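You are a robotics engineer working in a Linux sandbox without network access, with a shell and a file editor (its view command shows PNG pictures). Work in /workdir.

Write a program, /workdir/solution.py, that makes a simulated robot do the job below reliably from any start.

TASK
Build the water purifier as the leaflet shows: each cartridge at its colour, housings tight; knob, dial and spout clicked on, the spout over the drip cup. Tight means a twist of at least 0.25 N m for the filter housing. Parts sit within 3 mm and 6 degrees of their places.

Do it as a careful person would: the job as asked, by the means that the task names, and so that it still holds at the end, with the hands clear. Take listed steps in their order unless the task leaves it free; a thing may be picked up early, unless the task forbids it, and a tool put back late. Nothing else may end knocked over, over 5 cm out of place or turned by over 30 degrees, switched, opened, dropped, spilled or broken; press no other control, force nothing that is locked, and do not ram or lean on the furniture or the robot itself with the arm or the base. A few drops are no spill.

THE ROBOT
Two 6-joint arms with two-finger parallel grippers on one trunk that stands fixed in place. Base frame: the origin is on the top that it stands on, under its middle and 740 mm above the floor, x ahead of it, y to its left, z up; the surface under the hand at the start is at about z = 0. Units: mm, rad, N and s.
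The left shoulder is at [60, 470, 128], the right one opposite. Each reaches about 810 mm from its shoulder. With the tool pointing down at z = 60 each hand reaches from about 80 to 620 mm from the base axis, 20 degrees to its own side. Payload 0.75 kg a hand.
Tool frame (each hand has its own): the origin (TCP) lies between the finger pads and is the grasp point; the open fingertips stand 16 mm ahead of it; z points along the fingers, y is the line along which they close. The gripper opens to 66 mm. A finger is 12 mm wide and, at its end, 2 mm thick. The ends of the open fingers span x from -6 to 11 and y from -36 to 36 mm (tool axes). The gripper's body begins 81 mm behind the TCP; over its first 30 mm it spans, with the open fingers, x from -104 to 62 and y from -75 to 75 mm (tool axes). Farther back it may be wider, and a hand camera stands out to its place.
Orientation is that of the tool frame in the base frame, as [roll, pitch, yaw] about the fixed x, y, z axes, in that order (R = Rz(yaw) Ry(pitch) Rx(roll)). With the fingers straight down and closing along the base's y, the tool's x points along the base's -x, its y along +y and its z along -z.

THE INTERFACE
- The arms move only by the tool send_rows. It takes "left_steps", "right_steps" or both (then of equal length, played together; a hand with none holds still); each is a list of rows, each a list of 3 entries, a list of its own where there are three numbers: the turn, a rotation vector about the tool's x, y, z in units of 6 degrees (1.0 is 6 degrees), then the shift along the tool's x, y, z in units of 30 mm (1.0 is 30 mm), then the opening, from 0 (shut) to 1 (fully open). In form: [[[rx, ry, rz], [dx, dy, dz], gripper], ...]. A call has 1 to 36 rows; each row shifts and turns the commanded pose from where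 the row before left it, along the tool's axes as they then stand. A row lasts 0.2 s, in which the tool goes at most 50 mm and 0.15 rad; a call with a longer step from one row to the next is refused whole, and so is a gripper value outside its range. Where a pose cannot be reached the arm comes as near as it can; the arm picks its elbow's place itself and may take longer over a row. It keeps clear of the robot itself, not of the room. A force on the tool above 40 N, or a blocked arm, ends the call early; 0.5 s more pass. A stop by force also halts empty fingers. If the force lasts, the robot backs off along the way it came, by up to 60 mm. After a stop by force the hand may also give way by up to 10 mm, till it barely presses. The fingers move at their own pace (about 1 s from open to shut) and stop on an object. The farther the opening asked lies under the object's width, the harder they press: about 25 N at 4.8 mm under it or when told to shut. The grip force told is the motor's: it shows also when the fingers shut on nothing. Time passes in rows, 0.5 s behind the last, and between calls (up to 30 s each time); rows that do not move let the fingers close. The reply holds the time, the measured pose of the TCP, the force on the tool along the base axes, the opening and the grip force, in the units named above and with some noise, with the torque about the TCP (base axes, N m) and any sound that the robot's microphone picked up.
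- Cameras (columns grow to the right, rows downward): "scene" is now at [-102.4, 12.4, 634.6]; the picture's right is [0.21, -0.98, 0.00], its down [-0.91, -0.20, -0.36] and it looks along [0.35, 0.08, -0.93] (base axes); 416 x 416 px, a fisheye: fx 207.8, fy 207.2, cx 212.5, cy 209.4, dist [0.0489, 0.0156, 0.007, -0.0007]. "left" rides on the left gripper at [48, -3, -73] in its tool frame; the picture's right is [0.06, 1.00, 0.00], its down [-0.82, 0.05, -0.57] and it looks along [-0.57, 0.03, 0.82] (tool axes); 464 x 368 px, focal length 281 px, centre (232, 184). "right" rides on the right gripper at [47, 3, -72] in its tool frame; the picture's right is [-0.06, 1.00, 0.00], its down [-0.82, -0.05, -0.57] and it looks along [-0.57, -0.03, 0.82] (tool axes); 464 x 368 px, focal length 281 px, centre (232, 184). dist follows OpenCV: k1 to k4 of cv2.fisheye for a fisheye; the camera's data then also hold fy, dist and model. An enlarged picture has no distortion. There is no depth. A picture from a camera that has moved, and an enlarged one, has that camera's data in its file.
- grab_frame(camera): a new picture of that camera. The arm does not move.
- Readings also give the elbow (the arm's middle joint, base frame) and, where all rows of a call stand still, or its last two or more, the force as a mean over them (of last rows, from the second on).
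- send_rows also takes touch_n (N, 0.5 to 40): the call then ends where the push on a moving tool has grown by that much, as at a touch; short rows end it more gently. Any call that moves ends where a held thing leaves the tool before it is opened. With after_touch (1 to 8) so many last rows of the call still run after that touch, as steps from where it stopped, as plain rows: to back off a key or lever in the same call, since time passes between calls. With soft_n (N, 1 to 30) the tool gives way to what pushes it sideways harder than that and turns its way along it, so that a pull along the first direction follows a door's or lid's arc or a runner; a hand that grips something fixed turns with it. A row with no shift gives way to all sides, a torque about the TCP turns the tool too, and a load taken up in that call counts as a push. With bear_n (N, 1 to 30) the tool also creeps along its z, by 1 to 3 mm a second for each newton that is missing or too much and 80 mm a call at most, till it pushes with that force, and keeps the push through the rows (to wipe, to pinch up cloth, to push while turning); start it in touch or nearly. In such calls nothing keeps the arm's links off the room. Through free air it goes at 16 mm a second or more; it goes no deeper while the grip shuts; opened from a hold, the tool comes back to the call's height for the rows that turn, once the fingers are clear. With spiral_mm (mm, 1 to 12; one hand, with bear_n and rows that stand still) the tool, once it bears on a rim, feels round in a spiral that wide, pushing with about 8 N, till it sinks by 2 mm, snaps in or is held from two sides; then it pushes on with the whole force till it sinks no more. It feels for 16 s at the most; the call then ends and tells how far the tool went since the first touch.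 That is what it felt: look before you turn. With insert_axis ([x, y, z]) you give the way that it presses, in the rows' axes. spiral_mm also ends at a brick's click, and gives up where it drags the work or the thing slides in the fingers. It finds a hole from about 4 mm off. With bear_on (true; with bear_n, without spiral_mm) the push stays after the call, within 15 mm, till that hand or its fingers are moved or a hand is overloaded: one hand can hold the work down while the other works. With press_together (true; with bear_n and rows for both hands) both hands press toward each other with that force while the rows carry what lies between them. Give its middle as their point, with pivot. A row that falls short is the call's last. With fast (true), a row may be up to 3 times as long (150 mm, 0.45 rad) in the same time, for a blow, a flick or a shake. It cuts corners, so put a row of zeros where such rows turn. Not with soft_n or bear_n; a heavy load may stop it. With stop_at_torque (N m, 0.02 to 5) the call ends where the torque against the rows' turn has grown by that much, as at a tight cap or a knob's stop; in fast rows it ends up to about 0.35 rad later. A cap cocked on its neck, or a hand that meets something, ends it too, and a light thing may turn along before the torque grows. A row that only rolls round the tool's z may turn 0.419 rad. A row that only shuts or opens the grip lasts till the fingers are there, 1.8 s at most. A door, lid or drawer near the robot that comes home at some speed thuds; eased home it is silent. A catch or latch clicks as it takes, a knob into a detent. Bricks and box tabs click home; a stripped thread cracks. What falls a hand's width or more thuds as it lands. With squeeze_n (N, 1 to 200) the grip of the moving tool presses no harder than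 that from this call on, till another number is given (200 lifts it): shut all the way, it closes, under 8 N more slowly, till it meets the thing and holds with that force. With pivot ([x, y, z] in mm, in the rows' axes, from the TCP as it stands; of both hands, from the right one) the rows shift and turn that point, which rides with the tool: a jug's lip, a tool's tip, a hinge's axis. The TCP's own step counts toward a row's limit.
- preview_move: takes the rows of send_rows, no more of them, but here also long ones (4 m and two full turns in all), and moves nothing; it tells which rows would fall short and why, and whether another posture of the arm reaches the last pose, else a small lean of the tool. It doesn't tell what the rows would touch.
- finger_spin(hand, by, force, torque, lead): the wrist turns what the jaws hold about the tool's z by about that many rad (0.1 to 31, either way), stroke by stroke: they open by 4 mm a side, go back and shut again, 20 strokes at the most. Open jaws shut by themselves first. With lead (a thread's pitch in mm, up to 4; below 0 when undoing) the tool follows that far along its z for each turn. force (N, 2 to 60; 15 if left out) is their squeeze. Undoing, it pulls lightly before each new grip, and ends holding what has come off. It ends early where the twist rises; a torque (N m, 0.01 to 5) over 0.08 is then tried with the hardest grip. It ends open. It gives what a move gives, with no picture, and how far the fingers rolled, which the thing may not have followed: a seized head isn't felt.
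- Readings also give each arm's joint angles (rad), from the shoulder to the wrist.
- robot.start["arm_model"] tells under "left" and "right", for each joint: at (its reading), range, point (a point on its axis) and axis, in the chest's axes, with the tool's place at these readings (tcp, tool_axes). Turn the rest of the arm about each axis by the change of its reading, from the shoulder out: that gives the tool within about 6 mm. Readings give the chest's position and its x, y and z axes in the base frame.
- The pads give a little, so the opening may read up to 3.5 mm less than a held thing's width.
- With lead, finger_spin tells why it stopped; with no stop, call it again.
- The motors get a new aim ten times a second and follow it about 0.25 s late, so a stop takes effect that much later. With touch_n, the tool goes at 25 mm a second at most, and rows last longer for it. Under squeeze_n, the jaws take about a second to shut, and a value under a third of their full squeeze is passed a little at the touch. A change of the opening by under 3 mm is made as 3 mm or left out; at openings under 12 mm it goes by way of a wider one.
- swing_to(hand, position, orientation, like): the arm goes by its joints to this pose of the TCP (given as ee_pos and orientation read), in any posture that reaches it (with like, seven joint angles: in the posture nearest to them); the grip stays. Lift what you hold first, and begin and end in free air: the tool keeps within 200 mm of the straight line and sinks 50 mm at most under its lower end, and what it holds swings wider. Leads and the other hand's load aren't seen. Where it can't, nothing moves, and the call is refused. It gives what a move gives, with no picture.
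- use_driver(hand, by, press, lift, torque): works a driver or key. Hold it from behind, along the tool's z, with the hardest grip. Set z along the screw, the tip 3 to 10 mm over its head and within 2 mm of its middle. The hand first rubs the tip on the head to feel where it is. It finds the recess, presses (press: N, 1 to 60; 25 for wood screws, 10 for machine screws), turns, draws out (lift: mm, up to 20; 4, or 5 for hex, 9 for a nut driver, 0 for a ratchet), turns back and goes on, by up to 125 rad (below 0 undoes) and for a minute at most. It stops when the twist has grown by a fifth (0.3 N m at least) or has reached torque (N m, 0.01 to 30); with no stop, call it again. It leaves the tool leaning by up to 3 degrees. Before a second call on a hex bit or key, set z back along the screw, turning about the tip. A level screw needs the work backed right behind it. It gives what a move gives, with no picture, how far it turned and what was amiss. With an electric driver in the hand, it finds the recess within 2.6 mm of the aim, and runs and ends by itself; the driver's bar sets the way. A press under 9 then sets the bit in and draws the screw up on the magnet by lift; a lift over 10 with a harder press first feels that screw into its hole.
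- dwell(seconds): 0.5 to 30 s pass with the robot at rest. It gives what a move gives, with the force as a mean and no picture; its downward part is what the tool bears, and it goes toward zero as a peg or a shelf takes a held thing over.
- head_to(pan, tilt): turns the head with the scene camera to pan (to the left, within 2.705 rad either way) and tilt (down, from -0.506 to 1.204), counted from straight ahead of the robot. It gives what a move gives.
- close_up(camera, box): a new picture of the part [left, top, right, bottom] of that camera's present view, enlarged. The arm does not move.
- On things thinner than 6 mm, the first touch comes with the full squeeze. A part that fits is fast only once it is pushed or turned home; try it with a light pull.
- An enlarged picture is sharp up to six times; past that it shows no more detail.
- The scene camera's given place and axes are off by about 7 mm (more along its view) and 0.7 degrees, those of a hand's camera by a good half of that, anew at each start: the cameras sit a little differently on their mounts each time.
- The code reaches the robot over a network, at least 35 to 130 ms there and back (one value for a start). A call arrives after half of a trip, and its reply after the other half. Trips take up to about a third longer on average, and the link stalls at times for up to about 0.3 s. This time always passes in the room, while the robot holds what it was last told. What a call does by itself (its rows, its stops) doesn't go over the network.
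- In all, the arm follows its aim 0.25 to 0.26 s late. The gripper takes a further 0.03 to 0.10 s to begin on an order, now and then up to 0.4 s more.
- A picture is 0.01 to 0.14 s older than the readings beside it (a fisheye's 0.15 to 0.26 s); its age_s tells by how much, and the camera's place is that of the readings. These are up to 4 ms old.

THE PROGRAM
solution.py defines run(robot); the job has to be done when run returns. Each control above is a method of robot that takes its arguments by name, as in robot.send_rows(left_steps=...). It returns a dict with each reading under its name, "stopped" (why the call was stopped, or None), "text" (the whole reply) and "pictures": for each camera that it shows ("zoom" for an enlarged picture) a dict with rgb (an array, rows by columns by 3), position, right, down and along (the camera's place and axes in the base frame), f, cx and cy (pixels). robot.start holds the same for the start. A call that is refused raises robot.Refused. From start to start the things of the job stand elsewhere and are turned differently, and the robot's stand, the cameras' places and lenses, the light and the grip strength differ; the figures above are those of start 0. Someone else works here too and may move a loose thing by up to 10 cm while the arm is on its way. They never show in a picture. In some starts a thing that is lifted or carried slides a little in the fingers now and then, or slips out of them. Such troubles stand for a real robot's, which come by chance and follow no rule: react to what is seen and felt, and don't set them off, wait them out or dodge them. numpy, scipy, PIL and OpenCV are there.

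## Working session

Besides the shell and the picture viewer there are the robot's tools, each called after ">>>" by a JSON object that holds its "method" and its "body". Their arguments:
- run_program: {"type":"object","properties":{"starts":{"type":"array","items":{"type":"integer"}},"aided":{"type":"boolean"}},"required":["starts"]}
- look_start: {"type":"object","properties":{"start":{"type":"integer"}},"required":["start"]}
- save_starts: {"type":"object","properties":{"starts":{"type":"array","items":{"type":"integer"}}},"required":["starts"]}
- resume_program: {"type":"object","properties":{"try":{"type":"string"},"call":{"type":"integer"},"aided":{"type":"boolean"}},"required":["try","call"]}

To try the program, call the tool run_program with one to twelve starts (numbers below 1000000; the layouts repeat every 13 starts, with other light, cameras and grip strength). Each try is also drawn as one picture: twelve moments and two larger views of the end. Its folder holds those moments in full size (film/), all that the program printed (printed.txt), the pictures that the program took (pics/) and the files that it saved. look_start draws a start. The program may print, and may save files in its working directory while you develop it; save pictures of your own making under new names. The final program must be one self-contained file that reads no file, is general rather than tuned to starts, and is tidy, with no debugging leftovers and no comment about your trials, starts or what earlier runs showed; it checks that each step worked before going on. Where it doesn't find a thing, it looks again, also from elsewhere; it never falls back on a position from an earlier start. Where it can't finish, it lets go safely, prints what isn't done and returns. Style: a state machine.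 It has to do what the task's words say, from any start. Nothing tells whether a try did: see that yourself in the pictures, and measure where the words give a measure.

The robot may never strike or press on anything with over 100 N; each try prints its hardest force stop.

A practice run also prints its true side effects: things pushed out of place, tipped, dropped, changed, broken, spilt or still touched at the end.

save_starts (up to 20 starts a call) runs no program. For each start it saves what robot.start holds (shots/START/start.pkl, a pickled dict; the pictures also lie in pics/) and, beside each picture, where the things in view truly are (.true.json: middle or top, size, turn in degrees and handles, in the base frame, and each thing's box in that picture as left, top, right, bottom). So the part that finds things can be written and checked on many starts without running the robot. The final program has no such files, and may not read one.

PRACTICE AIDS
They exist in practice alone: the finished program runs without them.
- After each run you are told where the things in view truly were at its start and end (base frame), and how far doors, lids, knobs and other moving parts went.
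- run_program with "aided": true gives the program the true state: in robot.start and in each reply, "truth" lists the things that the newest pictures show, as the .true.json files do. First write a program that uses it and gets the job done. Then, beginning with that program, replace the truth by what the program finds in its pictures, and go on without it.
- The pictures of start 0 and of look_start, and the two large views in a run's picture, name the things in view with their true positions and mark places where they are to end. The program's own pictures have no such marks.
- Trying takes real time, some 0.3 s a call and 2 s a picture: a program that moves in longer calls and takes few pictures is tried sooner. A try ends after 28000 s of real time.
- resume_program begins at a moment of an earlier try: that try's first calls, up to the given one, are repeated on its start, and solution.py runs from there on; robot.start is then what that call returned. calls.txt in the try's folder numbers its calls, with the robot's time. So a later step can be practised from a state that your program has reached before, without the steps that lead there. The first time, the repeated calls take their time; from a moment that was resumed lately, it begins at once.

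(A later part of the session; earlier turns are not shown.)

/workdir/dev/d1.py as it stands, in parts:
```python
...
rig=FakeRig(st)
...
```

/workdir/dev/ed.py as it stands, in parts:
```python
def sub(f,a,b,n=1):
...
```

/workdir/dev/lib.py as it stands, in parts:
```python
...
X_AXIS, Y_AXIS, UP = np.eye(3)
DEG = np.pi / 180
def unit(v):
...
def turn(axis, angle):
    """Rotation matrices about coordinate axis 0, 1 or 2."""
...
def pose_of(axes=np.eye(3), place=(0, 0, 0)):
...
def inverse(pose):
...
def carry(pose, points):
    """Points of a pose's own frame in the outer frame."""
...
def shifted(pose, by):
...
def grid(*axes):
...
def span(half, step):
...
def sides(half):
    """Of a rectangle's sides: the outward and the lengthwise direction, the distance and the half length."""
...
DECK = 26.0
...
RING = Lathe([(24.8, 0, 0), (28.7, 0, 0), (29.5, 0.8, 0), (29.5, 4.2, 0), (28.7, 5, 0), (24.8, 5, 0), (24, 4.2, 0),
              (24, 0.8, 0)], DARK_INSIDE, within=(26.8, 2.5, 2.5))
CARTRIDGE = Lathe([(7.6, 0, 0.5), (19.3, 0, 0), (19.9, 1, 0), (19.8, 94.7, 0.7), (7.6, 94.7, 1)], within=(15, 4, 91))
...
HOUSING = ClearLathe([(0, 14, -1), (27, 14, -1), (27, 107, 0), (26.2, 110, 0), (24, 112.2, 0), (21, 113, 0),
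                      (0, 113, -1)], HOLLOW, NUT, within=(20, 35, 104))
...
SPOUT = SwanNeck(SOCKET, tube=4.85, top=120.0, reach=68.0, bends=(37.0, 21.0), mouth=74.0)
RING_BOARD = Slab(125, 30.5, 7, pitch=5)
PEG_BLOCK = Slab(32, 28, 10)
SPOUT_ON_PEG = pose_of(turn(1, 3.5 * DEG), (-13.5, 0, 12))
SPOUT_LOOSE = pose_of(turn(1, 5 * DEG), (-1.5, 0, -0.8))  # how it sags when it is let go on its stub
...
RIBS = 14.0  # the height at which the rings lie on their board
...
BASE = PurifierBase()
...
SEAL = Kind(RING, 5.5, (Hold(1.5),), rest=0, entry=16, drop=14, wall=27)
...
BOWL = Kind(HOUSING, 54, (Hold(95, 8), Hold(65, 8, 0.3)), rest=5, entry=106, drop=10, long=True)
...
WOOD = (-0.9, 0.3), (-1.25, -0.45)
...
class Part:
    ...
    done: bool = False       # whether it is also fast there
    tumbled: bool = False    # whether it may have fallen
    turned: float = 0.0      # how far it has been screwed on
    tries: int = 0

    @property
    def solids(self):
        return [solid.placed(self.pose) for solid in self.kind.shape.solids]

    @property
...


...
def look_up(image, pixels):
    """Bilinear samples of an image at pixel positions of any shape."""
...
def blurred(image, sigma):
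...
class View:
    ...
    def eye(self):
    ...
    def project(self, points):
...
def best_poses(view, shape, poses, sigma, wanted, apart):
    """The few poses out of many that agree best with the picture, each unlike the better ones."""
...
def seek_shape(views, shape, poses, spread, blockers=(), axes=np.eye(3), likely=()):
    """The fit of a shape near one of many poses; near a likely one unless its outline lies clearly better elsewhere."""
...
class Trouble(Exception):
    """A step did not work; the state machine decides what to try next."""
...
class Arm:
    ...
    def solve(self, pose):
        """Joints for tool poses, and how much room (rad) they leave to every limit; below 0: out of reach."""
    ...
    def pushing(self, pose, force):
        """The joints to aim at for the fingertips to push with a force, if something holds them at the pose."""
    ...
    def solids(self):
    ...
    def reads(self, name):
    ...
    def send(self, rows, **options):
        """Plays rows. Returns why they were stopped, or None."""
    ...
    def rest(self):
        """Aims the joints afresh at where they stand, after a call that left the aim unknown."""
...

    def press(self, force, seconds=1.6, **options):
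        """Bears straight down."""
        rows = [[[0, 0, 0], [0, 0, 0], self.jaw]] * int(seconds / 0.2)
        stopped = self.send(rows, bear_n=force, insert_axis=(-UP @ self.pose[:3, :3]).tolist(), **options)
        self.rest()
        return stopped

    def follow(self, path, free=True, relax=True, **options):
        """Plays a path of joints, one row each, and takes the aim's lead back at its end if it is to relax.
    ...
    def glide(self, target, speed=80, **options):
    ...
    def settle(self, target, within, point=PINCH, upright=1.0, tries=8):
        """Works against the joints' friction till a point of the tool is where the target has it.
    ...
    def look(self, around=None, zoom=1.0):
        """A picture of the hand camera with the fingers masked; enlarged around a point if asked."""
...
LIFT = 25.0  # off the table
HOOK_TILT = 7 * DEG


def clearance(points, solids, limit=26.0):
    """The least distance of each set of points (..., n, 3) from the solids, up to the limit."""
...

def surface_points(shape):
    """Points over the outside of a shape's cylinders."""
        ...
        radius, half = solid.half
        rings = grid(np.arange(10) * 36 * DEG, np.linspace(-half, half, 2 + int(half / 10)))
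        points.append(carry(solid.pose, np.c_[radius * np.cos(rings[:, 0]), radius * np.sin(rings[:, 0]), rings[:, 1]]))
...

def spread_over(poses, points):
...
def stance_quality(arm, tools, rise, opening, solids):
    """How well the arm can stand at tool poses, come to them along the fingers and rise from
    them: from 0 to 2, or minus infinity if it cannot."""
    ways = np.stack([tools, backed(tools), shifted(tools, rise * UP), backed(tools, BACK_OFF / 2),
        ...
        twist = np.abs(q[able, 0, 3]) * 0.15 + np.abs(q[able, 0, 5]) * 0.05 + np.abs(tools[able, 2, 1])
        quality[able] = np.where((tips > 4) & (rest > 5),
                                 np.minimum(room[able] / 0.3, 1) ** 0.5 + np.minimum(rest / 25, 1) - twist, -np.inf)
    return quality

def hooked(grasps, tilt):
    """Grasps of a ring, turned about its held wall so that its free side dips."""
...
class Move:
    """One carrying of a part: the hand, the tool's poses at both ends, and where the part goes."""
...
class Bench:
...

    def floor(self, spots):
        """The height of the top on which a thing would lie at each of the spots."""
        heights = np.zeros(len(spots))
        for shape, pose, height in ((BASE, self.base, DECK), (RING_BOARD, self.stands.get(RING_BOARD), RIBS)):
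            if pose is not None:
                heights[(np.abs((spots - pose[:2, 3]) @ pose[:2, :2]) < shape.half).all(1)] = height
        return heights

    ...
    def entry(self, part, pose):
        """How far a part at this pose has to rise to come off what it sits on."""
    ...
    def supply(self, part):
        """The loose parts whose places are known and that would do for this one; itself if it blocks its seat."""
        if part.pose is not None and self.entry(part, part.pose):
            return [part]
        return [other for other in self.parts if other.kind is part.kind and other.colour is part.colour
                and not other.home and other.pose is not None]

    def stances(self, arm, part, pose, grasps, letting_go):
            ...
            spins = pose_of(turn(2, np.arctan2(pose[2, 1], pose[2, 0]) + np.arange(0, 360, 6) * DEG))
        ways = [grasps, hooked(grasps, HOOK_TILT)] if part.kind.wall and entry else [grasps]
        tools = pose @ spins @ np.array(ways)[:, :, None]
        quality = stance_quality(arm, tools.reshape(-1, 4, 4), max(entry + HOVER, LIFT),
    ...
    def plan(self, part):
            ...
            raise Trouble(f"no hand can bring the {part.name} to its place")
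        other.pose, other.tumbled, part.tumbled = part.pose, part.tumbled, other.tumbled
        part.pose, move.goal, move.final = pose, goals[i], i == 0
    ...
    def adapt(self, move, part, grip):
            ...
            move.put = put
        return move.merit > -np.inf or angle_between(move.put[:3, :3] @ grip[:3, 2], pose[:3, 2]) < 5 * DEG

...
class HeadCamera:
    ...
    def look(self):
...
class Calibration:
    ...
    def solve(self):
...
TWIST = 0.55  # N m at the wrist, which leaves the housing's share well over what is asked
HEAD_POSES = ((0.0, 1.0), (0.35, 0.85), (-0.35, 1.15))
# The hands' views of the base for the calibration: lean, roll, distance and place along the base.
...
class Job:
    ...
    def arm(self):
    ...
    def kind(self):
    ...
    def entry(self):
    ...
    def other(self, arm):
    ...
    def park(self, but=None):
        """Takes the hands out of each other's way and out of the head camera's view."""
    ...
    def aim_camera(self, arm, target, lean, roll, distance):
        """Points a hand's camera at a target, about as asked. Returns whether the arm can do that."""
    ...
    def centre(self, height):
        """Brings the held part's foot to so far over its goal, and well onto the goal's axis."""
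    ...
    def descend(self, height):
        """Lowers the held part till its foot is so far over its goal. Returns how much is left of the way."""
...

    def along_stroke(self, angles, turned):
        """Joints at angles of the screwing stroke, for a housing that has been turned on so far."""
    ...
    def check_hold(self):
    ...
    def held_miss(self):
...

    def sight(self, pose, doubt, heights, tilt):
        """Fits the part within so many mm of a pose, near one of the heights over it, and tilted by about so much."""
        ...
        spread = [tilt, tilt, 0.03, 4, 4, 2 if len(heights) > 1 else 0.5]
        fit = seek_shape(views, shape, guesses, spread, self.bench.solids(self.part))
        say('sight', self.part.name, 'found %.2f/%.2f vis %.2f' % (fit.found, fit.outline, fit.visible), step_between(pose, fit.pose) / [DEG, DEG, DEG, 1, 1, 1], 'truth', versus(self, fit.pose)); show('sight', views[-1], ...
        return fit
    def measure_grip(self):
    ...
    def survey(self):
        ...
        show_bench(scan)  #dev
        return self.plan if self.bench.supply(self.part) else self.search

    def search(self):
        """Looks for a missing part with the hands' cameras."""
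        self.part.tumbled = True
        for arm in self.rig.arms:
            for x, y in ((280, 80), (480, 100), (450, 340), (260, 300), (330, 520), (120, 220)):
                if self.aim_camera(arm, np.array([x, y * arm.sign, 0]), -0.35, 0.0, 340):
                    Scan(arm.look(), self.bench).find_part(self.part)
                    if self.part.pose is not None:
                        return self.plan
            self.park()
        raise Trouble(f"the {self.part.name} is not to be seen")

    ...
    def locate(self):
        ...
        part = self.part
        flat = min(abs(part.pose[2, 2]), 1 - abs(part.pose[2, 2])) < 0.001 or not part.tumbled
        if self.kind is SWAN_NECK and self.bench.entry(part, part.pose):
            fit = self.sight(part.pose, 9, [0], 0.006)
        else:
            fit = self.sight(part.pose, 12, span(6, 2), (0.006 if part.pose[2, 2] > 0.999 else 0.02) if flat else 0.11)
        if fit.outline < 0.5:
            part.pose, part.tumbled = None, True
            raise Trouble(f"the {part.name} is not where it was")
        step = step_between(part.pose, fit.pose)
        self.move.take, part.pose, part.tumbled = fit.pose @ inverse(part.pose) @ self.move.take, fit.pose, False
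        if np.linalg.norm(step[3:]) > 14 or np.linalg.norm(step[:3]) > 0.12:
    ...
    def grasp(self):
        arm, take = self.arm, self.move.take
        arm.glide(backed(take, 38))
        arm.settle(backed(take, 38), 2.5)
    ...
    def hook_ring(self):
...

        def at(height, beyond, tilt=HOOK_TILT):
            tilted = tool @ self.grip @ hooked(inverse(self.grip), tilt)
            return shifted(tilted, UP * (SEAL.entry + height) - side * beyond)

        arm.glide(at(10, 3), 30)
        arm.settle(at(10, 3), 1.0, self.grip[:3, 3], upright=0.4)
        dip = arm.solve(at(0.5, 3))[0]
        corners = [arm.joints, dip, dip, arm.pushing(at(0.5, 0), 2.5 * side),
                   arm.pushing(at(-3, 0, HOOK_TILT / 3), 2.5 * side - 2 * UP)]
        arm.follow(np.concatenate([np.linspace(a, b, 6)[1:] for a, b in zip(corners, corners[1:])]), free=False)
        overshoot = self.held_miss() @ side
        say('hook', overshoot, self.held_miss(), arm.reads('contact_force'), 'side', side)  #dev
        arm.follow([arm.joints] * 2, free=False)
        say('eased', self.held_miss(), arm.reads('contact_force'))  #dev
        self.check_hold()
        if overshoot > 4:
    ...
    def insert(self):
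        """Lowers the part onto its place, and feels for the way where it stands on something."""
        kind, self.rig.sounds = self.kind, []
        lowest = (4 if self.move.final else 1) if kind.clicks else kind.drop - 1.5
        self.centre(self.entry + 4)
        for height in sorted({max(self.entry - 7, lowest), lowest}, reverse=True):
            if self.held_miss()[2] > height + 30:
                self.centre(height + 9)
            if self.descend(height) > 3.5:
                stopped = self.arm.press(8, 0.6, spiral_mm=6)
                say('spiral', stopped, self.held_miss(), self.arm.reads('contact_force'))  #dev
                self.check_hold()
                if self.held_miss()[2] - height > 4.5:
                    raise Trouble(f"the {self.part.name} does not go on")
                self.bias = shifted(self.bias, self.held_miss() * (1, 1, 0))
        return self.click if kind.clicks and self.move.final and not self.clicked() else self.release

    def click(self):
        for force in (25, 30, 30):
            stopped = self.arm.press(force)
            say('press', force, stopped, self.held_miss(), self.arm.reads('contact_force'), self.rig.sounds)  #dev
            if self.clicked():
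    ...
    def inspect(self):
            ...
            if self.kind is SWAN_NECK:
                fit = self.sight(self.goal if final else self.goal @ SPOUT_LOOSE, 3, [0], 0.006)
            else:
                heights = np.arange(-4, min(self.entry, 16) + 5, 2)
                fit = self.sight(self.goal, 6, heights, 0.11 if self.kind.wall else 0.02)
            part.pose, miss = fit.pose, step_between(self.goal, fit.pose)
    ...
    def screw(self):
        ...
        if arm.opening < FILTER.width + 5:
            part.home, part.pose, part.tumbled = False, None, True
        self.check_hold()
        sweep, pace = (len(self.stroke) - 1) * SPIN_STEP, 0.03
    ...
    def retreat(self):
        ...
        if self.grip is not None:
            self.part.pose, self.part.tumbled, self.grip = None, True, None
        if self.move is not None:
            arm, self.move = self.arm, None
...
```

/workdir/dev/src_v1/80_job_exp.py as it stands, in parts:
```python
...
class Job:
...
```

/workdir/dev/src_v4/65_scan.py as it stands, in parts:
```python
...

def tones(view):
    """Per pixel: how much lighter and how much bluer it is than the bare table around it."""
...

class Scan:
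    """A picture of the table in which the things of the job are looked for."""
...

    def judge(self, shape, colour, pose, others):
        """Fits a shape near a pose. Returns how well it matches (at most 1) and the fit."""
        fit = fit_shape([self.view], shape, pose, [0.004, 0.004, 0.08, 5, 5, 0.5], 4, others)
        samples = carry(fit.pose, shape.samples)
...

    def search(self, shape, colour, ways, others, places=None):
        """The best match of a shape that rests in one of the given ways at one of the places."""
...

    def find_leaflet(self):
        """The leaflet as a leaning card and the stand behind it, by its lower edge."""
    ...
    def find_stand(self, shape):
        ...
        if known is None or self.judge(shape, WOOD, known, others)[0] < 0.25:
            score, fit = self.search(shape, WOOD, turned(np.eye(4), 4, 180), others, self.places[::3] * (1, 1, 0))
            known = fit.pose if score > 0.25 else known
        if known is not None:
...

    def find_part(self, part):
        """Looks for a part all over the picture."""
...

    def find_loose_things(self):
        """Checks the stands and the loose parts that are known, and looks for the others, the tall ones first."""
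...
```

```bash
cd /workdir/runs; for d in 029_start27 029_start29 029_start30 039_start1002 039_start1003; do echo "== $d"; grep '^PLAN\|^centred\|^down\|^spiral\|^press\|TROUBLE' $d/log.txt | grep -v 'sealing' | sed 's/stopped in row [0-9]* ([a-z]* hand)//; s/; the commanded pose is now the measured one//; s/from \[.*//; s/merit//' | cut -c1-110 | awk '/^PLAN/{printf "\n%s", $0; next} {printf " | %s", $0}' | sed 's/  */ /g; s/\[[-0-9.]*, [-0-9.]*, [-0-9.]*\]//g' | cut -c1-420 | head -14; done
```

```text
== 029_start27
 | down to -2 [-0.67 -0.02 0.03]  | down to -2 [-0.76 -0.07 -0.41]  | pressed left [ 0.78 -0.26 -0.39]  | pressed left [-0.16 -0.35 -0.15]  | pressed left [-1.05 0.33 1.68]  | pressed left [0.26 1.76 0.18]  | pressed left [-1.19 1.25 0.36]  | pressed left [ 0.23 1.47 12.96]  | pressed left [-0.16 0.31 -0.86] 
PLAN sediment cartridge right 2.14 seat leans 16 16 | down to 7 [ 0.53 -0.17 8.3 ]  | down to -2 [ 1.4 0.06 -0.55] 
PLAN carbon cartridge right 2.00 seat leans 16 16 | down to 7 [-0.66 -2.08 6.41]  | down to -2 [-0.43 -2.31 -0.59] 
PLAN membrane cartridge right 1.82 seat leans 17 16 | down to 7 [ 0.51 -1.26 6.71]  | down to -2 [ 0.81 -0.83 -0.38] 
PLAN filter housing 2 right 1.44 seat leans 53 37 | down to 99 [-3.85 -2.82 99.25]  | down to 8 [-1.37 0.19 8.09] 
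PLAN filter housing 1 right 1.01 seat leans 26 65 | down to 99 [ 1.45 1.2 98.89]  | down to 8 [1.19 1.74 8.36] 
PLAN filter housing 3 right 1.29 (array([ 230., -320.]), np.float64(0.0)) leans 20 75 | down to -2 [ 1.52 -1.4 -3.28] 
PLAN filter housing 3 right 1.56 seat leans 16 16 | down to 99 [ 3.05 1.94 98.54]  | down to 8 [ 3.28 1.18 10.2 ]  | down to 8 [ 3.18 0.9 10.22]  | TROUBLE inspect the filter housing 3 does not sit right
PLAN filter housing 3 left 1.62 seat leans 26 24 | down to 99 [ 0.15 -0.53 100.11]  | down to 8 [-0.18 -0.33 8.55] 
PLAN month dial right 1.91 seat leans 16 16 | down to 4 [-0.03 0.33 6.03]  | down to 4 [-0.19 -0.34 3.7 ]  | press 25 None [-0.48 0.8 -2.88]  ['snap']
PLAN flow knob right 2.00 seat leans 24 24 | down to 4 [-0.02 -0.01 5.88]  | down to 4 [0.15 0.11 2.85]  | press 25 None [-0.06 0.74 1.01]  ['snap']
PLAN drip cup right 1.09 seat leans 43 43 | down to -2 [0.14 0.3 1.05]  | down to -2 [0.26 0.11 0.24] 
PLAN drip grille left 2.17 seat leans 0 0 | TROUBLE align the drip grille has slid in the fingers | TROUBLE align the drip grille has slid in the fingers | TROUBLE align the drip grille has slid in the fingers | down to -2 [-0.91 -0.71 -1.95] 
PLAN drip grille left 2.16 seat leans 0 0 | TROUBLE align the drip grille has slid in the fingers | TROUBLE align the drip grille has slid in the fingers | TROUBLE align the drip grille has slid in the fingers | down to -2 [ 0.42 0.12 -1.96] 
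== 029_start29

PLAN sediment cartridge right 1.47 seat leans 36 37 | down to 7 [-0.81 0.29 8.7 ]  | down to 7 [-1.22 0.25 7.11]  | down to -2 [-0.94 0.27 -1.23] 
PLAN carbon cartridge right 1.75 seat leans 31 31 | down to 7 [-0.62 -0.29 4.34]  | down to -2 [-0.08 -0.08 -0.89] 
PLAN membrane cartridge right 1.91 seat leans 24 24 | down to 7 [0.35 3.29 8.32]  | down to -2 [0.58 4.6 1.92]  | down to -2 [0.75 4.83 1.41] 
PLAN filter housing 2 right 1.41 seat leans 24 24 | TROUBLE align the filter housing 2 has slid in the fingers | down to 99 [-1.79 -5.38 96.25]  | down to 8 [-2.46 -7.42 9.62]  | TROUBLE inspect the filter housing 2 does not sit right
PLAN filter housing 2 right 1.28 seat leans 54 37 | TROUBLE locate the filter housing 2 has been shifted
PLAN filter housing 2 right 1.29 seat leans 55 37 | down to 99 [ -2.04 4.69 118.59]  | spiral None [ -6.25 9.01 116.31]  | TROUBLE insert the filter housing 2 does not go on | down to -2 [-5.74 -8.87 -6.29] 
PLAN filter housing 2 right 1.42 seat leans 31 31 | down to 99 [ 0.62 0.82 112.46]  | down to 99 [ 0.92 1.6 112.9 ]  | spiral None [ -3.66 10.77 110.76]  | TROUBLE insert the filter housing 2 does not go on | down to 99 [ -2.14 3.78 100.85]  | down to 99 [ -2.7 4.56 100.68]  | down to 8 [-10.94 15.06 48.6 ]  | down to 8 [-15.24 24.34 49.78]  | spiral None [-16.49 29.76 49.18]  | TROUBLE insert the filter housing 2 do
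PLAN filter housing 2 right 1.26 seat leans 43 48 | TROUBLE bring the right arm was stopped: : the held thing left the tool
== 029_start30
 | pressed right [0.41 0.02 0.09]  | down to -2 [-1.26 -2.18 0.18]  | down to -2 [-1.01 -3.03 -0.93]  | TROUBLE bring the right arm was stopped: : the held thing left the tool
PLAN sediment cartridge right 1.89 seat leans 30 31 | down to 7 [-0.56 -1.63 5.78]  | down to -2 [-0.02 -0.12 -0.5 ] 
PLAN carbon cartridge right 2.23 seat leans 16 16 | down to 7 [0.06 0.08 7.57]  | down to -2 [ 0.94 1.72 -0.54] 
PLAN membrane cartridge right 2.39 seat leans 0 0 | down to 7 [-0.6 -0.64 7.11]  | down to -2 [-0.54 -0.64 -1.8 ] 
PLAN filter housing 2 right 1.88 seat leans 24 24 | down to 99 [-0.1 3.2 99.43]  | down to 8 [-0.28 3.5 9.84]  | TROUBLE inspect the filter housing 2 does not sit right
PLAN filter housing 2 right 1.46 seat leans 54 37 | down to 99 [ 3.91 5.15 114.23]  | spiral None [ 2.62 1.89 112.55]  | TROUBLE insert the filter housing 2 does not go on | down to 99 [ 1.26 1.77 110.94]  | spiral None [ 4.17 5.7 110.11]  | TROUBLE insert the filter housing 2 does not go on | down to -2 [-1.91 -6. -2.98] 
PLAN filter housing 2 right 1.88 seat leans 24 24 | down to 99 [ 8.21 2.85 118.68]  | spiral None [ 4.92 2.58 117.33]  | TROUBLE insert the filter housing 2 does not go on | down to -2 [-8. 4.68 1.56]  | TROUBLE inspect the filter housing 2 has not stayed where it was put
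PLAN filter housing 2 right 1.88 seat leans 24 24 | down to 99 [ 4.55 5.85 119.57]  | spiral None [ -0.52 -0.74 117.87]  | TROUBLE insert the filter housing 2 does not go on | down to -2 [-10.71 -1.11 -2.64]  | TROUBLE inspect the filter housing 2 has not stayed where it was put
PLAN filter housing 2 right 1.88 seat leans 24 24 | down to 99 [ 0.68 2.62 109.93]  | down to 99 [ 2.12 5.16 109.92]  | spiral None [ 4.45 8.79 108.92]  | TROUBLE insert the filter housing 2 does not go on | down to -2 [ 0.32 3.02 -0.23] 
== 039_start1002
 | TROUBLE orient the base is not to be seen
PLAN spout collar left 1.29 seat leans 24 24 | centred 0.8 [-0.39 0.04 28.27] | down to 18 [ 0.22 -0.24 17.46]  | down to -2 [-0.64 -0.86 -0.71] 
PLAN spout right 1.61 (array([219.14, 120.45]), np.float64(85.1153355600679)) leans 13 16 | centred 3.8 [-0.63 -2.74 13.5 ] | down to 5 [0.21 0.61 3.14]  | down to 1 [0.1 0.29 0.15] 
PLAN spout left 1.90 seat leans 13 8 | centred 0.8 [ 0.39 -0.29 18.32] | down to 8 [ 1.18 -1.53 8.32]  | down to 4 [ 0.66 -1.23 3.32]  | press 25 None [ -0.91 -3.89 -14.55]  ['snap']
== 039_start1003

PLAN spout collar right 1.15 seat leans 24 24 | centred 0.4 [ 0.03 -0.35 29.02] | down to 18 [ 0.58 0.39 19.58]  | down to 18 [ 0.06 1.08 19.93]  | down to -2 [0.87 0.66 0.01]  | down to -2 [ 0.71 0.64 -0.21] 
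PLAN spout right 2.11 seat leans 3 0 | centred 0.8 [-0.5 0.2 18.47] | down to 8 [0.17 0.02 8.44]  | down to 4 [0.65 0.49 4.66]  | press 25 None [ 4.82 1.66 -7.52]  ['snap']
```

```bash
cd /workdir/dev; cp -r src src_v5; cat ed.py; cat wv.py; cat > e.py <<'E'
from ed import sub
# lost parts
sub(20,'''    tumbled: bool = False    # whether it may have fallen
''','''    lost_at: tuple = None    # near where it may have fallen, till a hand has seen it again
''')
sub(20,'''    @property
    def middle(self):
        return carry(self.pose, self.kind.shape.centre)
''','''    def lose(self, pose):
        self.lost_at, self.pose, self.home = tuple(pose[:2, 3]), None, False
''')
sub(55,'''other.pose, other.tumbled, part.tumbled = part.pose, part.tumbled, other.tumbled''','''other.pose, other.lost_at, part.lost_at = part.pose, part.lost_at, other.lost_at''')
sub(55,'''        """The loose parts whose places are known and that would do for this one; itself if it blocks its seat."""
        if part.pose is not None and self.entry(part, part.pose):
            return [part]
        return [other for other in self.parts if other.kind is part.kind and other.colour is part.colour
                and not other.home and other.pose is not None]
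''','''        """The loose parts whose places are known and that would do for this one; those on the base go first."""
        loose = [other for other in self.twins(part) if other.pose is not None]
        return [other for other in loose if self.floor(other.pose[None, :2, 3], 25) == DECK] or loose

    def twins(self, part):
        """The parts like this one that are not on their seats."""
        return [other for other in self.parts if (other.kind, other.colour, other.home) == (part.kind, part.colour, False)]
''')
sub(55,'''    def floor(self, spots):
        """The height of the top on which a thing would lie at each of the spots."""
        heights = np.zeros(len(spots))
        for shape, pose, height in ((BASE, self.base, DECK), (RING_BOARD, self.stands.get(RING_BOARD), RIBS)):
            if pose is not None:
                heights[(np.abs((spots - pose[:2, 3]) @ pose[:2, :2]) < shape.half).all(1)] = height
''','''    def floor(self, spots, margin=0.0):
        """The height of the top on which a thing would lie at each of the spots."""
        heights = np.zeros(len(spots))
        for shape, pose, height in ((RING_BOARD, self.stands.get(RING_BOARD), RIBS), (BASE, self.base, DECK)):
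            if pose is not None:
                heights[(np.abs((spots - pose[:2, 3]) @ pose[:2, :2]) - margin < shape.half).all(1)] = height
''')
sub(55,'''        ways = [grasps, hooked(grasps, HOOK_TILT)] if part.kind.wall and entry else [grasps]
''','''        ways = [grasps]
        if part.kind.wall and entry and letting_go:
            ways += [hooked(grasps, HOOK_TILTS[1]), shifted(hooked(grasps, HOOK_TILTS[0]), 14 * UP)]
''')
sub(55,'''        return move.merit > -np.inf or angle_between''','''        return move.merit > -CRAMPED / 2 or angle_between''')
sub(50,'''HOOK_TILT = 7 * DEG
''','''HOOK_TILTS = 13 * DEG, 7 * DEG  # of a ring, as it is dipped over its head and as it is let go
CRAMPED = 4.0  # what a stance loses if the hand barely clears what is around
''')
sub(50,'''    them: from 0 to 2, or minus infinity if it cannot."""''','''    them: at most 2, and minus infinity if it cannot."""''')
sub(50,'''        quality[able] = np.where((tips > 4) & (rest > 5),
                                 np.minimum(room[able] / 0.3, 1) ** 0.5 + np.minimum(rest / 25, 1) - twist, -np.inf)
''','''        least = np.minimum(tips + 1, rest)
        cramped = np.select([least > 5, least > -1], [0, CRAMPED + 0.3 * (5 - least)], np.inf)
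        quality[able] = np.minimum(room[able] / 0.3, 1) ** 0.5 + np.minimum(rest / 25, 1) - twist - cramped
''')
sub(40,'''    def press(self, force, seconds=1.6, **options):
        """Bears straight down."""
        rows = [[[0, 0, 0], [0, 0, 0], self.jaw]] * int(seconds / 0.2)
        stopped = self.send(rows, bear_n=force, insert_axis=(-UP @ self.pose[:3, :3]).tolist(), **options)
        self.rest()
        return stopped
''','''    def press(self, force):
        """Bears straight down on what holds the hand up, and eases off again."""
        forces = np.minimum(np.arange(1, 13) / 8, 1) * force
        self.follow([self.pushing(self.pose, -UP * push) for push in forces], free=False, relax=False)
        self.ease()

    def ease(self):
        self.follow([self.joints] * 2, free=False)
''')
sub(80,'''        def at(height, beyond, tilt=HOOK_TILT):
            tilted = tool @ self.grip @ hooked(inverse(self.grip), tilt)
            return shifted(tilted, UP * (SEAL.entry + height) - side * beyond)

        arm.glide(at(10, 3), 30)
        arm.settle(at(10, 3), 1.0, self.grip[:3, 3], upright=0.4)
        dip = arm.solve(at(0.5, 3))[0]
        corners = [arm.joints, dip, dip, arm.pushing(at(0.5, 0), 2.5 * side),
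                   arm.pushing(at(-3, 0, HOOK_TILT / 3), 2.5 * side - 2 * UP)]
''','''        def at(height, beyond, tilt=HOOK_TILTS[0]):
            return shifted(tool @ self.grip @ hooked(inverse(self.grip), tilt), UP * height - side * beyond)

        arm.glide(at(28, 4), 30)
        arm.settle(at(28, 4), 1.0, self.grip[:3, 3], upright=0.4)
        dip = arm.solve(at(19, 4))[0]
        corners = [arm.joints, dip, dip, arm.pushing(at(19, 0), 2 * side),
                   arm.pushing(at(SEAL.drop, 0, HOOK_TILTS[1]), 2 * side - 1.5 * UP)]
''')
sub(80,'''        arm.follow([arm.joints] * 2, free=False)
        say('eased', self.held_miss(), arm.reads('contact_force'))  #dev
''','''        arm.ease()
''')
sub(80,'''        self.centre(self.entry + 4)
        for height in sorted({max(self.entry - 7, lowest), lowest}, reverse=True):
            if self.held_miss()[2] > height + 30:
                self.centre(height + 9)
            if self.descend(height) > 3.5:
                stopped = self.arm.press(8, 0.6, spiral_mm=6)
                say('spiral', stopped, self.held_miss(), self.arm.reads('contact_force'))  #dev
                self.check_hold()
                if self.held_miss()[2] - height > 4.5:
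                    raise Trouble(f"the {self.part.name} does not go on")
                self.bias = shifted(self.bias, self.held_miss() * (1, 1, 0))
        return''','''        entered = max(self.entry - 7, lowest)
        self.centre(self.entry + 4)
        self.feel_down(entered, 4.5 if kind is BOWL else 1.5)
        if entered > lowest + 30:
            self.centre(lowest + 9)
        if entered > lowest:
            self.descend(lowest) if kind.clicks else self.feel_down(lowest, 1.5)
        return''')
sub(80,'''    def along_stroke(self''','''    def feel_down(self, height, pitch):
        """Lowers the held part; where it stands on something, lifts it and tries a pitch or two to the sides."""
        bias = self.bias
        for probe in PROBES:
            left = self.descend(height)
            if left < 3.5:
                return
            self.bias = shifted(bias, pitch * probe)
            self.centre(height + left + 4)
        raise Trouble(f"the {self.part.name} does not go on")

    def along_stroke(self''')
sub(80,'''HEAD_POSES =''','''PROBES = [far * turn(2, angle * DEG)[:, 0] for far, first in ((1, 0), (1.8, 30))
          for angle in first + np.array([0, 120, 240, 300, 60, 180])] + [np.zeros(3)]
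HEAD_POSES =''')
sub(80,'''            stopped = self.arm.press(force)
            say('press', force, stopped, ''','''            self.arm.press(force)
            say('press', force, ''')
sub(80,'''        fit = seek_shape(views, shape, guesses, spread, self.bench.solids(self.part))
        say('sight\'''','''        fit = seek_shape(views, shape, guesses, spread, self.bench.solids(self.part), likely=[pose] * expected)
        say('sight\'''')
sub(80,'''    def sight(self, pose, doubt, heights, tilt):''','''    def sight(self, pose, doubt, heights, tilt, expected=False):''')
sub(80,'''fit = self.sight(self.goal, 6, heights, 0.11 if self.kind.wall else 0.02)''','''fit = self.sight(self.goal, 6, heights, 0.11 if self.kind.wall else 0.02, expected=True)''')
sub(80,'''fit = self.sight(self.goal if final else self.goal @ SPOUT_LOOSE, 3, [0], 0.006)''','''fit = self.sight(self.goal if final else self.goal @ SPOUT_LOOSE, 3, [0], 0.006, expected=True)''')
sub(80,'''                part.pose, part.tumbled = None, True
                raise Trouble(f"the {part.name} has not stayed''','''                part.lose(self.goal)
                raise Trouble(f"the {part.name} has not stayed''')
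sub(80,'''            part.home, part.pose, part.tumbled = False, None, True
''','''            part.lose(part.pose)
''')
sub(80,'''            self.part.pose, self.part.tumbled, self.grip = None, True, None
''','''            self.part.lose(self.arm.pose @ self.grip)
            self.grip = None
''')
sub(80,'''        self.part.tumbled = True
        for arm''','''        for arm''')
sub(80,'''        flat = min(abs(part.pose[2, 2]), 1 - abs(part.pose[2, 2])) < 0.001 or not part.tumbled
''','')
sub(80,'''        else:
            fit = self.sight(part.pose, 12, span(6, 2), (0.006 if part.pose[2, 2] > 0.999 else 0.02) if flat else 0.11)
        if fit.outline < 0.5:
            part.pose, part.tumbled = None, True
''','''        elif part.lost_at:
            fit = self.sight(part.pose, 12, span(6, 3), 0.11, expected=True)
        else:
            fit = self.sight(part.pose, 12, span(6, 2), 0.006 if part.pose[2, 2] > 0.999 else 0.02)
        if fit.outline < 0.5:
            part.lose(part.pose)
''')
sub(80,'''part.pose, part.tumbled = fit.pose @ inverse(part.pose) @ self.move.take, fit.pose, False''','''part.pose, part.lost_at = fit.pose @ inverse(part.pose) @ self.move.take, fit.pose, None''')
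E
python3 e.py; grep -n 'tumbled\|\.middle\|HOOK_TILT\b' src/*.py t_spy.py | cut -c1-150
```

```text
def sub(f,a,b,n=1):
    f='/workdir/dev/src/'+[x for x in __import__('os').listdir('/workdir/dev/src') if x.startswith(str(f))][0]
    s=open(f).read(); assert a in s,(f,a); open(f,'w').write(s.replace(a,b,n))
from lib import *
import pickle
def wview(f):
    png,fo,c,pose,free,truth=pickle.load(open(f,'rb')); rgb=cv2.imdecode(png,1)
    return View(rgb,fo,c,pose,np.unpackbits(free)[:rgb.shape[0]*rgb.shape[1]].reshape(rgb.shape[:2]).astype('f4')),truth
src/20_shapes.py:190:        self.middle = np.stack([np.interp(np.linspace(0, run[-1], 90), run, c) for c in line.T], 1)
src/20_shapes.py:191:        self.samples = np.vstack([socket.samples[::4], self.middle[::3]])
src/20_shapes.py:196:        along = unit(np.gradient(self.middle, axis=0))
src/20_shapes.py:197:        out = np.cross(along, unit(eye - self.middle))
src/20_shapes.py:199:        rows = [edge_rows(self.middle + side * self.tube * unit(out), along)[plain] for side in (-1, 1)]
src/20_shapes.py:202:        gap = self.middle - rows[:, None, :3]
src/65_scan.py:143:            if part.pose is not None and not part.tumbled:
```

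```bash
cd /workdir/dev; cat > e.py <<'E'
from ed import sub
sub(20,'''    lost_at: tuple = None    # near where it may have fallen, till a hand has seen it again
''','''    losses: tuple = ()       # the poses from which it has gone missing since it was last lifted
''')
sub(20,'''        self.lost_at, self.pose, self.home = tuple(pose[:2, 3]), None, False
''','''        self.losses, self.pose, self.home = (*self.losses, pose), None, False

    def swap(self, twin):
        """Lets a part just like this one take its role."""
        self.pose, self.losses, twin.pose, twin.losses = twin.pose, twin.losses, self.pose, self.losses
''')
sub(55,'''        other.pose, other.lost_at, part.lost_at = part.pose, part.lost_at, other.lost_at
''','''        part.swap(other)
''')
sub(80,'''        elif part.lost_at:''','''        elif part.losses:''')
sub(80,'''part.pose, part.lost_at = fit.pose @ inverse(part.pose) @ self.move.take, fit.pose, None''','''part.pose = fit.pose @ inverse(part.pose) @ self.move.take, fit.pose''')
sub(80,'''        self.check_hold()
        if not self.kind.long:
            self.measure_grip()
''','''        self.check_hold()
        self.part.losses = ()
        if not self.kind.long:
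            self.measure_grip()
''')
sub(80,'''        kind, self.rig.sounds = self.kind, []
        lowest''','''        kind = self.kind
        lowest''')
sub(80,'''        arm, take = self.arm, self.move.take
''','''        arm, take, self.rig.sounds = self.arm, self.move.take, []
''')
sub(80,'''        return self.plan if self.bench.supply(self.part) else self.search

    def search(self):
        """Looks for a missing part with the hands' cameras."""
        for arm in self.rig.arms:
            for x, y in ((280, 80), (480, 100), (450, 340), (260, 300), (330, 520), (120, 220)):
                if self.aim_camera(arm, np.array([x, y * arm.sign, 0]), -0.35, 0.0, 340):
                    Scan(arm.look(), self.bench).find_part(self.part)
                    if self.part.pose is not None:
                        return self.plan
            self.park()
        raise Trouble(f"the {self.part.name} is not to be seen")
''','''        if self.part.losses:
            return self.search if self.part.pose is None else self.review
        return self.plan if self.bench.supply(self.part) else self.search

    def search(self):
        """Looks for a missing part with the hands' cameras, first where it was lost."""
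        part = self.part
        looks = [(arm, pose[:2, 3], roll, 240) for pose in part.losses[-1:] for arm in self.rig.arms for roll in (1, -1)]
        looks += [(arm, (x, y * arm.sign), 0, 340) for arm in self.rig.arms for x, y in SEARCH_SPOTS]
        for arm, spot, roll, distance in looks:
            self.park(but=arm)
            if self.aim_camera(arm, np.r_[spot, 0], -0.35, roll, distance):
                Scan(arm.look(), self.bench).find_part(part)
                if part.pose is not None:
                    return self.review
        if not self.bench.supply(part):
            raise Trouble(f"the {part.name} is not to be seen")
        return self.plan

    def review(self):
        """A part that has fallen onto a seat may be where it belongs."""
        for twin in self.bench.twins(self.part):
            seat = self.bench.base @ twin.seat
            if self.part.pose[2, 2] > 0.95 and np.linalg.norm((self.part.pose - seat)[:3, 3] * (1, 1, 0.4)) < 7:
                for arm in sorted(self.rig.arms, key=lambda arm: np.linalg.norm(arm.shoulder - seat[:3, 3])):
                    if self.aim_camera(arm, seat[:3, 3], 0.0, 0.0, 130 + self.kind.shape.size):
                        twin.swap(self.part)
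                        self.part, self.bias, twin.losses = twin, np.eye(4), ()
                        self.move = Move(arm, arm.pose, arm.pose, 0.0, seat, True)
                        return self.inspect
        return self.plan
''')
sub(80,'''HEAD_POSES =''','''SEARCH_SPOTS = ((280, 80), (480, 100), (450, 340), (260, 300), (330, 520), (120, 220))
HEAD_POSES =''')
s=open('src/65_scan.py').read()
a=s.index('    def search(self'); b=s.index('    def find_leaflet')
s=s[:a]+'''    def search(self, shape, colour, ways, others, places, free=False):
        """Matches of a shape in one of the given ways at one of the places. If it is free, it
        may be nearer or farther, and lean on whatever is there."""
        mask = self.coloured(colour)
        near = blurred(mask, 0.7 * shape.radius * self.view.f / self.view.eye[2])
        centres = places + UP * carry(ways[0], shape.centre)[2]
        keep = look_up(near, self.view.project(centres)[0]) > 0.06
        if places is self.places:
            keep[keep] = clearance(centres[keep, None], others) > 0
        poses = []
        for way in ways:
            pixels = self.view.project(places[keep, None] + carry(way, shape.samples[::2]))[0]
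            poses.append(shifted(way, places[keep][look_up(mask, pixels).mean(1) > 0.4 + 0.15 * free]))
        guesses = best_poses(self.view, shape, np.concatenate(poses), 1.5 if len(ways) == 1 else 2.0, 12 + 12 * free, 6)
        if free:
            guesses = [self.rested(shape, pose, others) for pose in guesses]
        return [self.judge(shape, colour, pose, others, 0.08 if free else 0.004) for pose in guesses]

    def rested(self, shape, pose, others):
        """The pose moved along the line of sight till the shape meets something."""
        poses = shifted(pose, span(75, 1.5)[:, None] * unit(carry(pose, shape.centre) - self.view.eye))
        points = spread_over(poses, surface_points(shape, 24))
        return poses[np.argmax(np.minimum(clearance(points, others), points[..., 2].min(-1)) < -0.5)]

'''+s[b:]
a=s.index('    def find_part(self'); b=s.index('    def find_loose_things')
s=s[:a]+'''    def chances(self, part):
        """How a part may lie, the usual ways first: the score that is needed, the ways and the places."""
        shape, stands = part.kind.shape, self.bench.stands
        usual, fallen = postures(shape)
        yield from ((0.42, ways, self.places) for ways in usual)
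        if shape is SPOUT and PEG_BLOCK in stands:
            around = stands[PEG_BLOCK][:3, 3] + grid(span(24, 2), span(24, 2), [0])
            yield 0.42, turned(pose_of(SPOUT_ON_PEG[:3, :3], UP * SPOUT_ON_PEG[2, 3]), 5), around
        if part.losses:
            seats = np.array([carry(self.bench.base, twin.seat[:3, 3]) for twin in self.bench.twins(part)])
            if shape is SPOUT:
                yield 0.42, np.vstack([turned(np.eye(4), 5), turned(SPOUT_LOOSE, 5)]), seats + UP
            else:
                yield 0.42, np.eye(4)[None], seats + UP * part.kind.drop * (shape is HOUSING)
        if part.losses or part.pose is None:
            yield from ((0.55, ways, self.places) for ways in fallen)
        if part.losses and shape.round:
            yield LEANING, tumbles(shape), self.places[np.linalg.norm(self.spots - part.losses[0][:2, 3], axis=1) < 120]

    def find_part(self, part):
        """Looks for a part all over the picture. Poses from which it has gone missing count less."""
        shape, others, best = part.kind.shape, self.bench.solids(part), -np.inf
        for needed, ways, places in self.chances(part):
            for score, fit in self.search(shape, part.colour, ways, others, places, needed == LEANING):
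                missed = sum(np.linalg.norm((fit.pose - pose)[:3, 2:] * (25, 1)) < 10 for pose in part.losses)
                merit = score - 0.6 * needed - 0.15 * missed
                score > 0.3 and say('   search', part.name, needed, '%.2f' % score, fit.pose[:3, 3], fit.pose[:3, 2], '%.2f %.2f' % (fit.found, fit.visible))  #dev
                if score > needed and merit > best:
                    best, part.pose = merit, fit.pose

'''+s[b:]
s=s.replace('''    def judge(self, shape, colour, pose, others):''','''    def judge(self, shape, colour, pose, others, tilt=0.004):''').replace('[0.004, 0.004, 0.08, 5, 5, 0.5]','[tilt, tilt, 0.08, 5, 5, 0.5]')
s=s.replace('''            score, fit = self.search(shape, WOOD, turned(np.eye(4), 4, 180), others, self.places[::3] * (1, 1, 0))
''','''            places = self.places[::3] * (1, 1, 0)
            matches = self.search(shape, WOOD, turned(np.eye(4), 4, 180), others, places)
            score, fit = max(matches, key=lambda match: match[0], default=(0.0, None))
''')
s=s.replace('''class Scan:''','''def tumbles(shape):
    """A round shape with its axis in all directions, a little over the origin."""
    count = int(shape.size ** 2 / 11)
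    slopes = np.arccos(np.linspace(1, 0 if shape in (RING, CARTRIDGE) else -1, count))
    axes = turn(2, np.arange(count) * 2.4) @ turn(1, slopes)
    return pose_of(axes, UP * 15 - axes @ shape.centre)


class Scan:''')
s=s.replace('''def tones(view):''','''LEANING = 0.6  # the score that is needed to believe that a part leans on something


def tones(view):''')
open('src/65_scan.py','w').write(s)
sub(50,'''def surface_points(shape):''','''def surface_points(shape, around=10):''')
sub(50,'''np.arange(10) * 36 * DEG''','''np.arange(around) * 2 * np.pi / around''')
E
python3 e.py; python3 build.py; python3 undef.py; cat d1.py; for d in ../runs/039_start44 ../runs/028_start14 ../runs/028_start15 ../runs/029_start35 ../runs/029_start29 ../runs/029_start30; do echo $d; grep -c 'BENCH off' $d/log.txt; ls $d/w*bench.pkl | wc -l; done
```

```text
unused ['io', 'run', 'sys', 'wrap']
from p1 import *
import lib
V='-v' in sys.argv
if not V: lib.say=lambda *a:0
rig=FakeRig(st)
for k in [int(a) for a in sys.argv[1:] if a!='-v']:
    v=layout(k)['scene']; tp,B=true_parts(truth(k)); t0=time.time()
    fb=fit_shape([v],BASE,B,[.002,.002,.03,6,6,.5],8); bench=Bench(rig.arms,level(fb.pose)); sc=Scan(v,bench)
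    bench.fixtures+=sc.find_leaflet(); sc.find_base(); t1=time.time(); sc.find_loose_things(); t2=time.time()
    out=[]; fix=bench.base@inverse(B)
    for q in tp: q.pose=fix@q.pose
    for p in bench.parts:
        if p.pose is None: out.append(p.name+' NONE'); continue
        c=[q for q in tp if q.name.rstrip(' 123')==p.name.rstrip(' 123')]; q=min(c,key=lambda q:np.linalg.norm(q.middle-p.middle))
        e=np.linalg.norm(q.middle-p.middle); a=angle_between(q.pose[:3,2],p.pose[:3,2])/DEG if p.kind.shape.round else np.linalg.norm(step_between(q.pose,p.pose)[:3])/DEG
        s=sc.judge(p.kind.shape,p.colour,p.pose,bench.solids(p))[0]
        out.append('%d'%(s*100)+('' if e<8 and a<6 else '(%s e%.0f a%.0f)'%(p.name,e,a)))
    L=bench.fixtures[-1]
    print(k,'base%.2f'%fb.found,len(bench.stands),'leaf',carry(L.pose,(-75,0,-157))[:2].round(),round(L.half[1]),' '.join(out),'t %.0f %.0f'%(t1-t0,t2-t1),flush=True)
../runs/039_start44
17
18
../runs/028_start14
0
5
../runs/028_start15
0
7
../runs/029_start35
3
3
../runs/029_start29
4
11
../runs/029_start30
4
13
```

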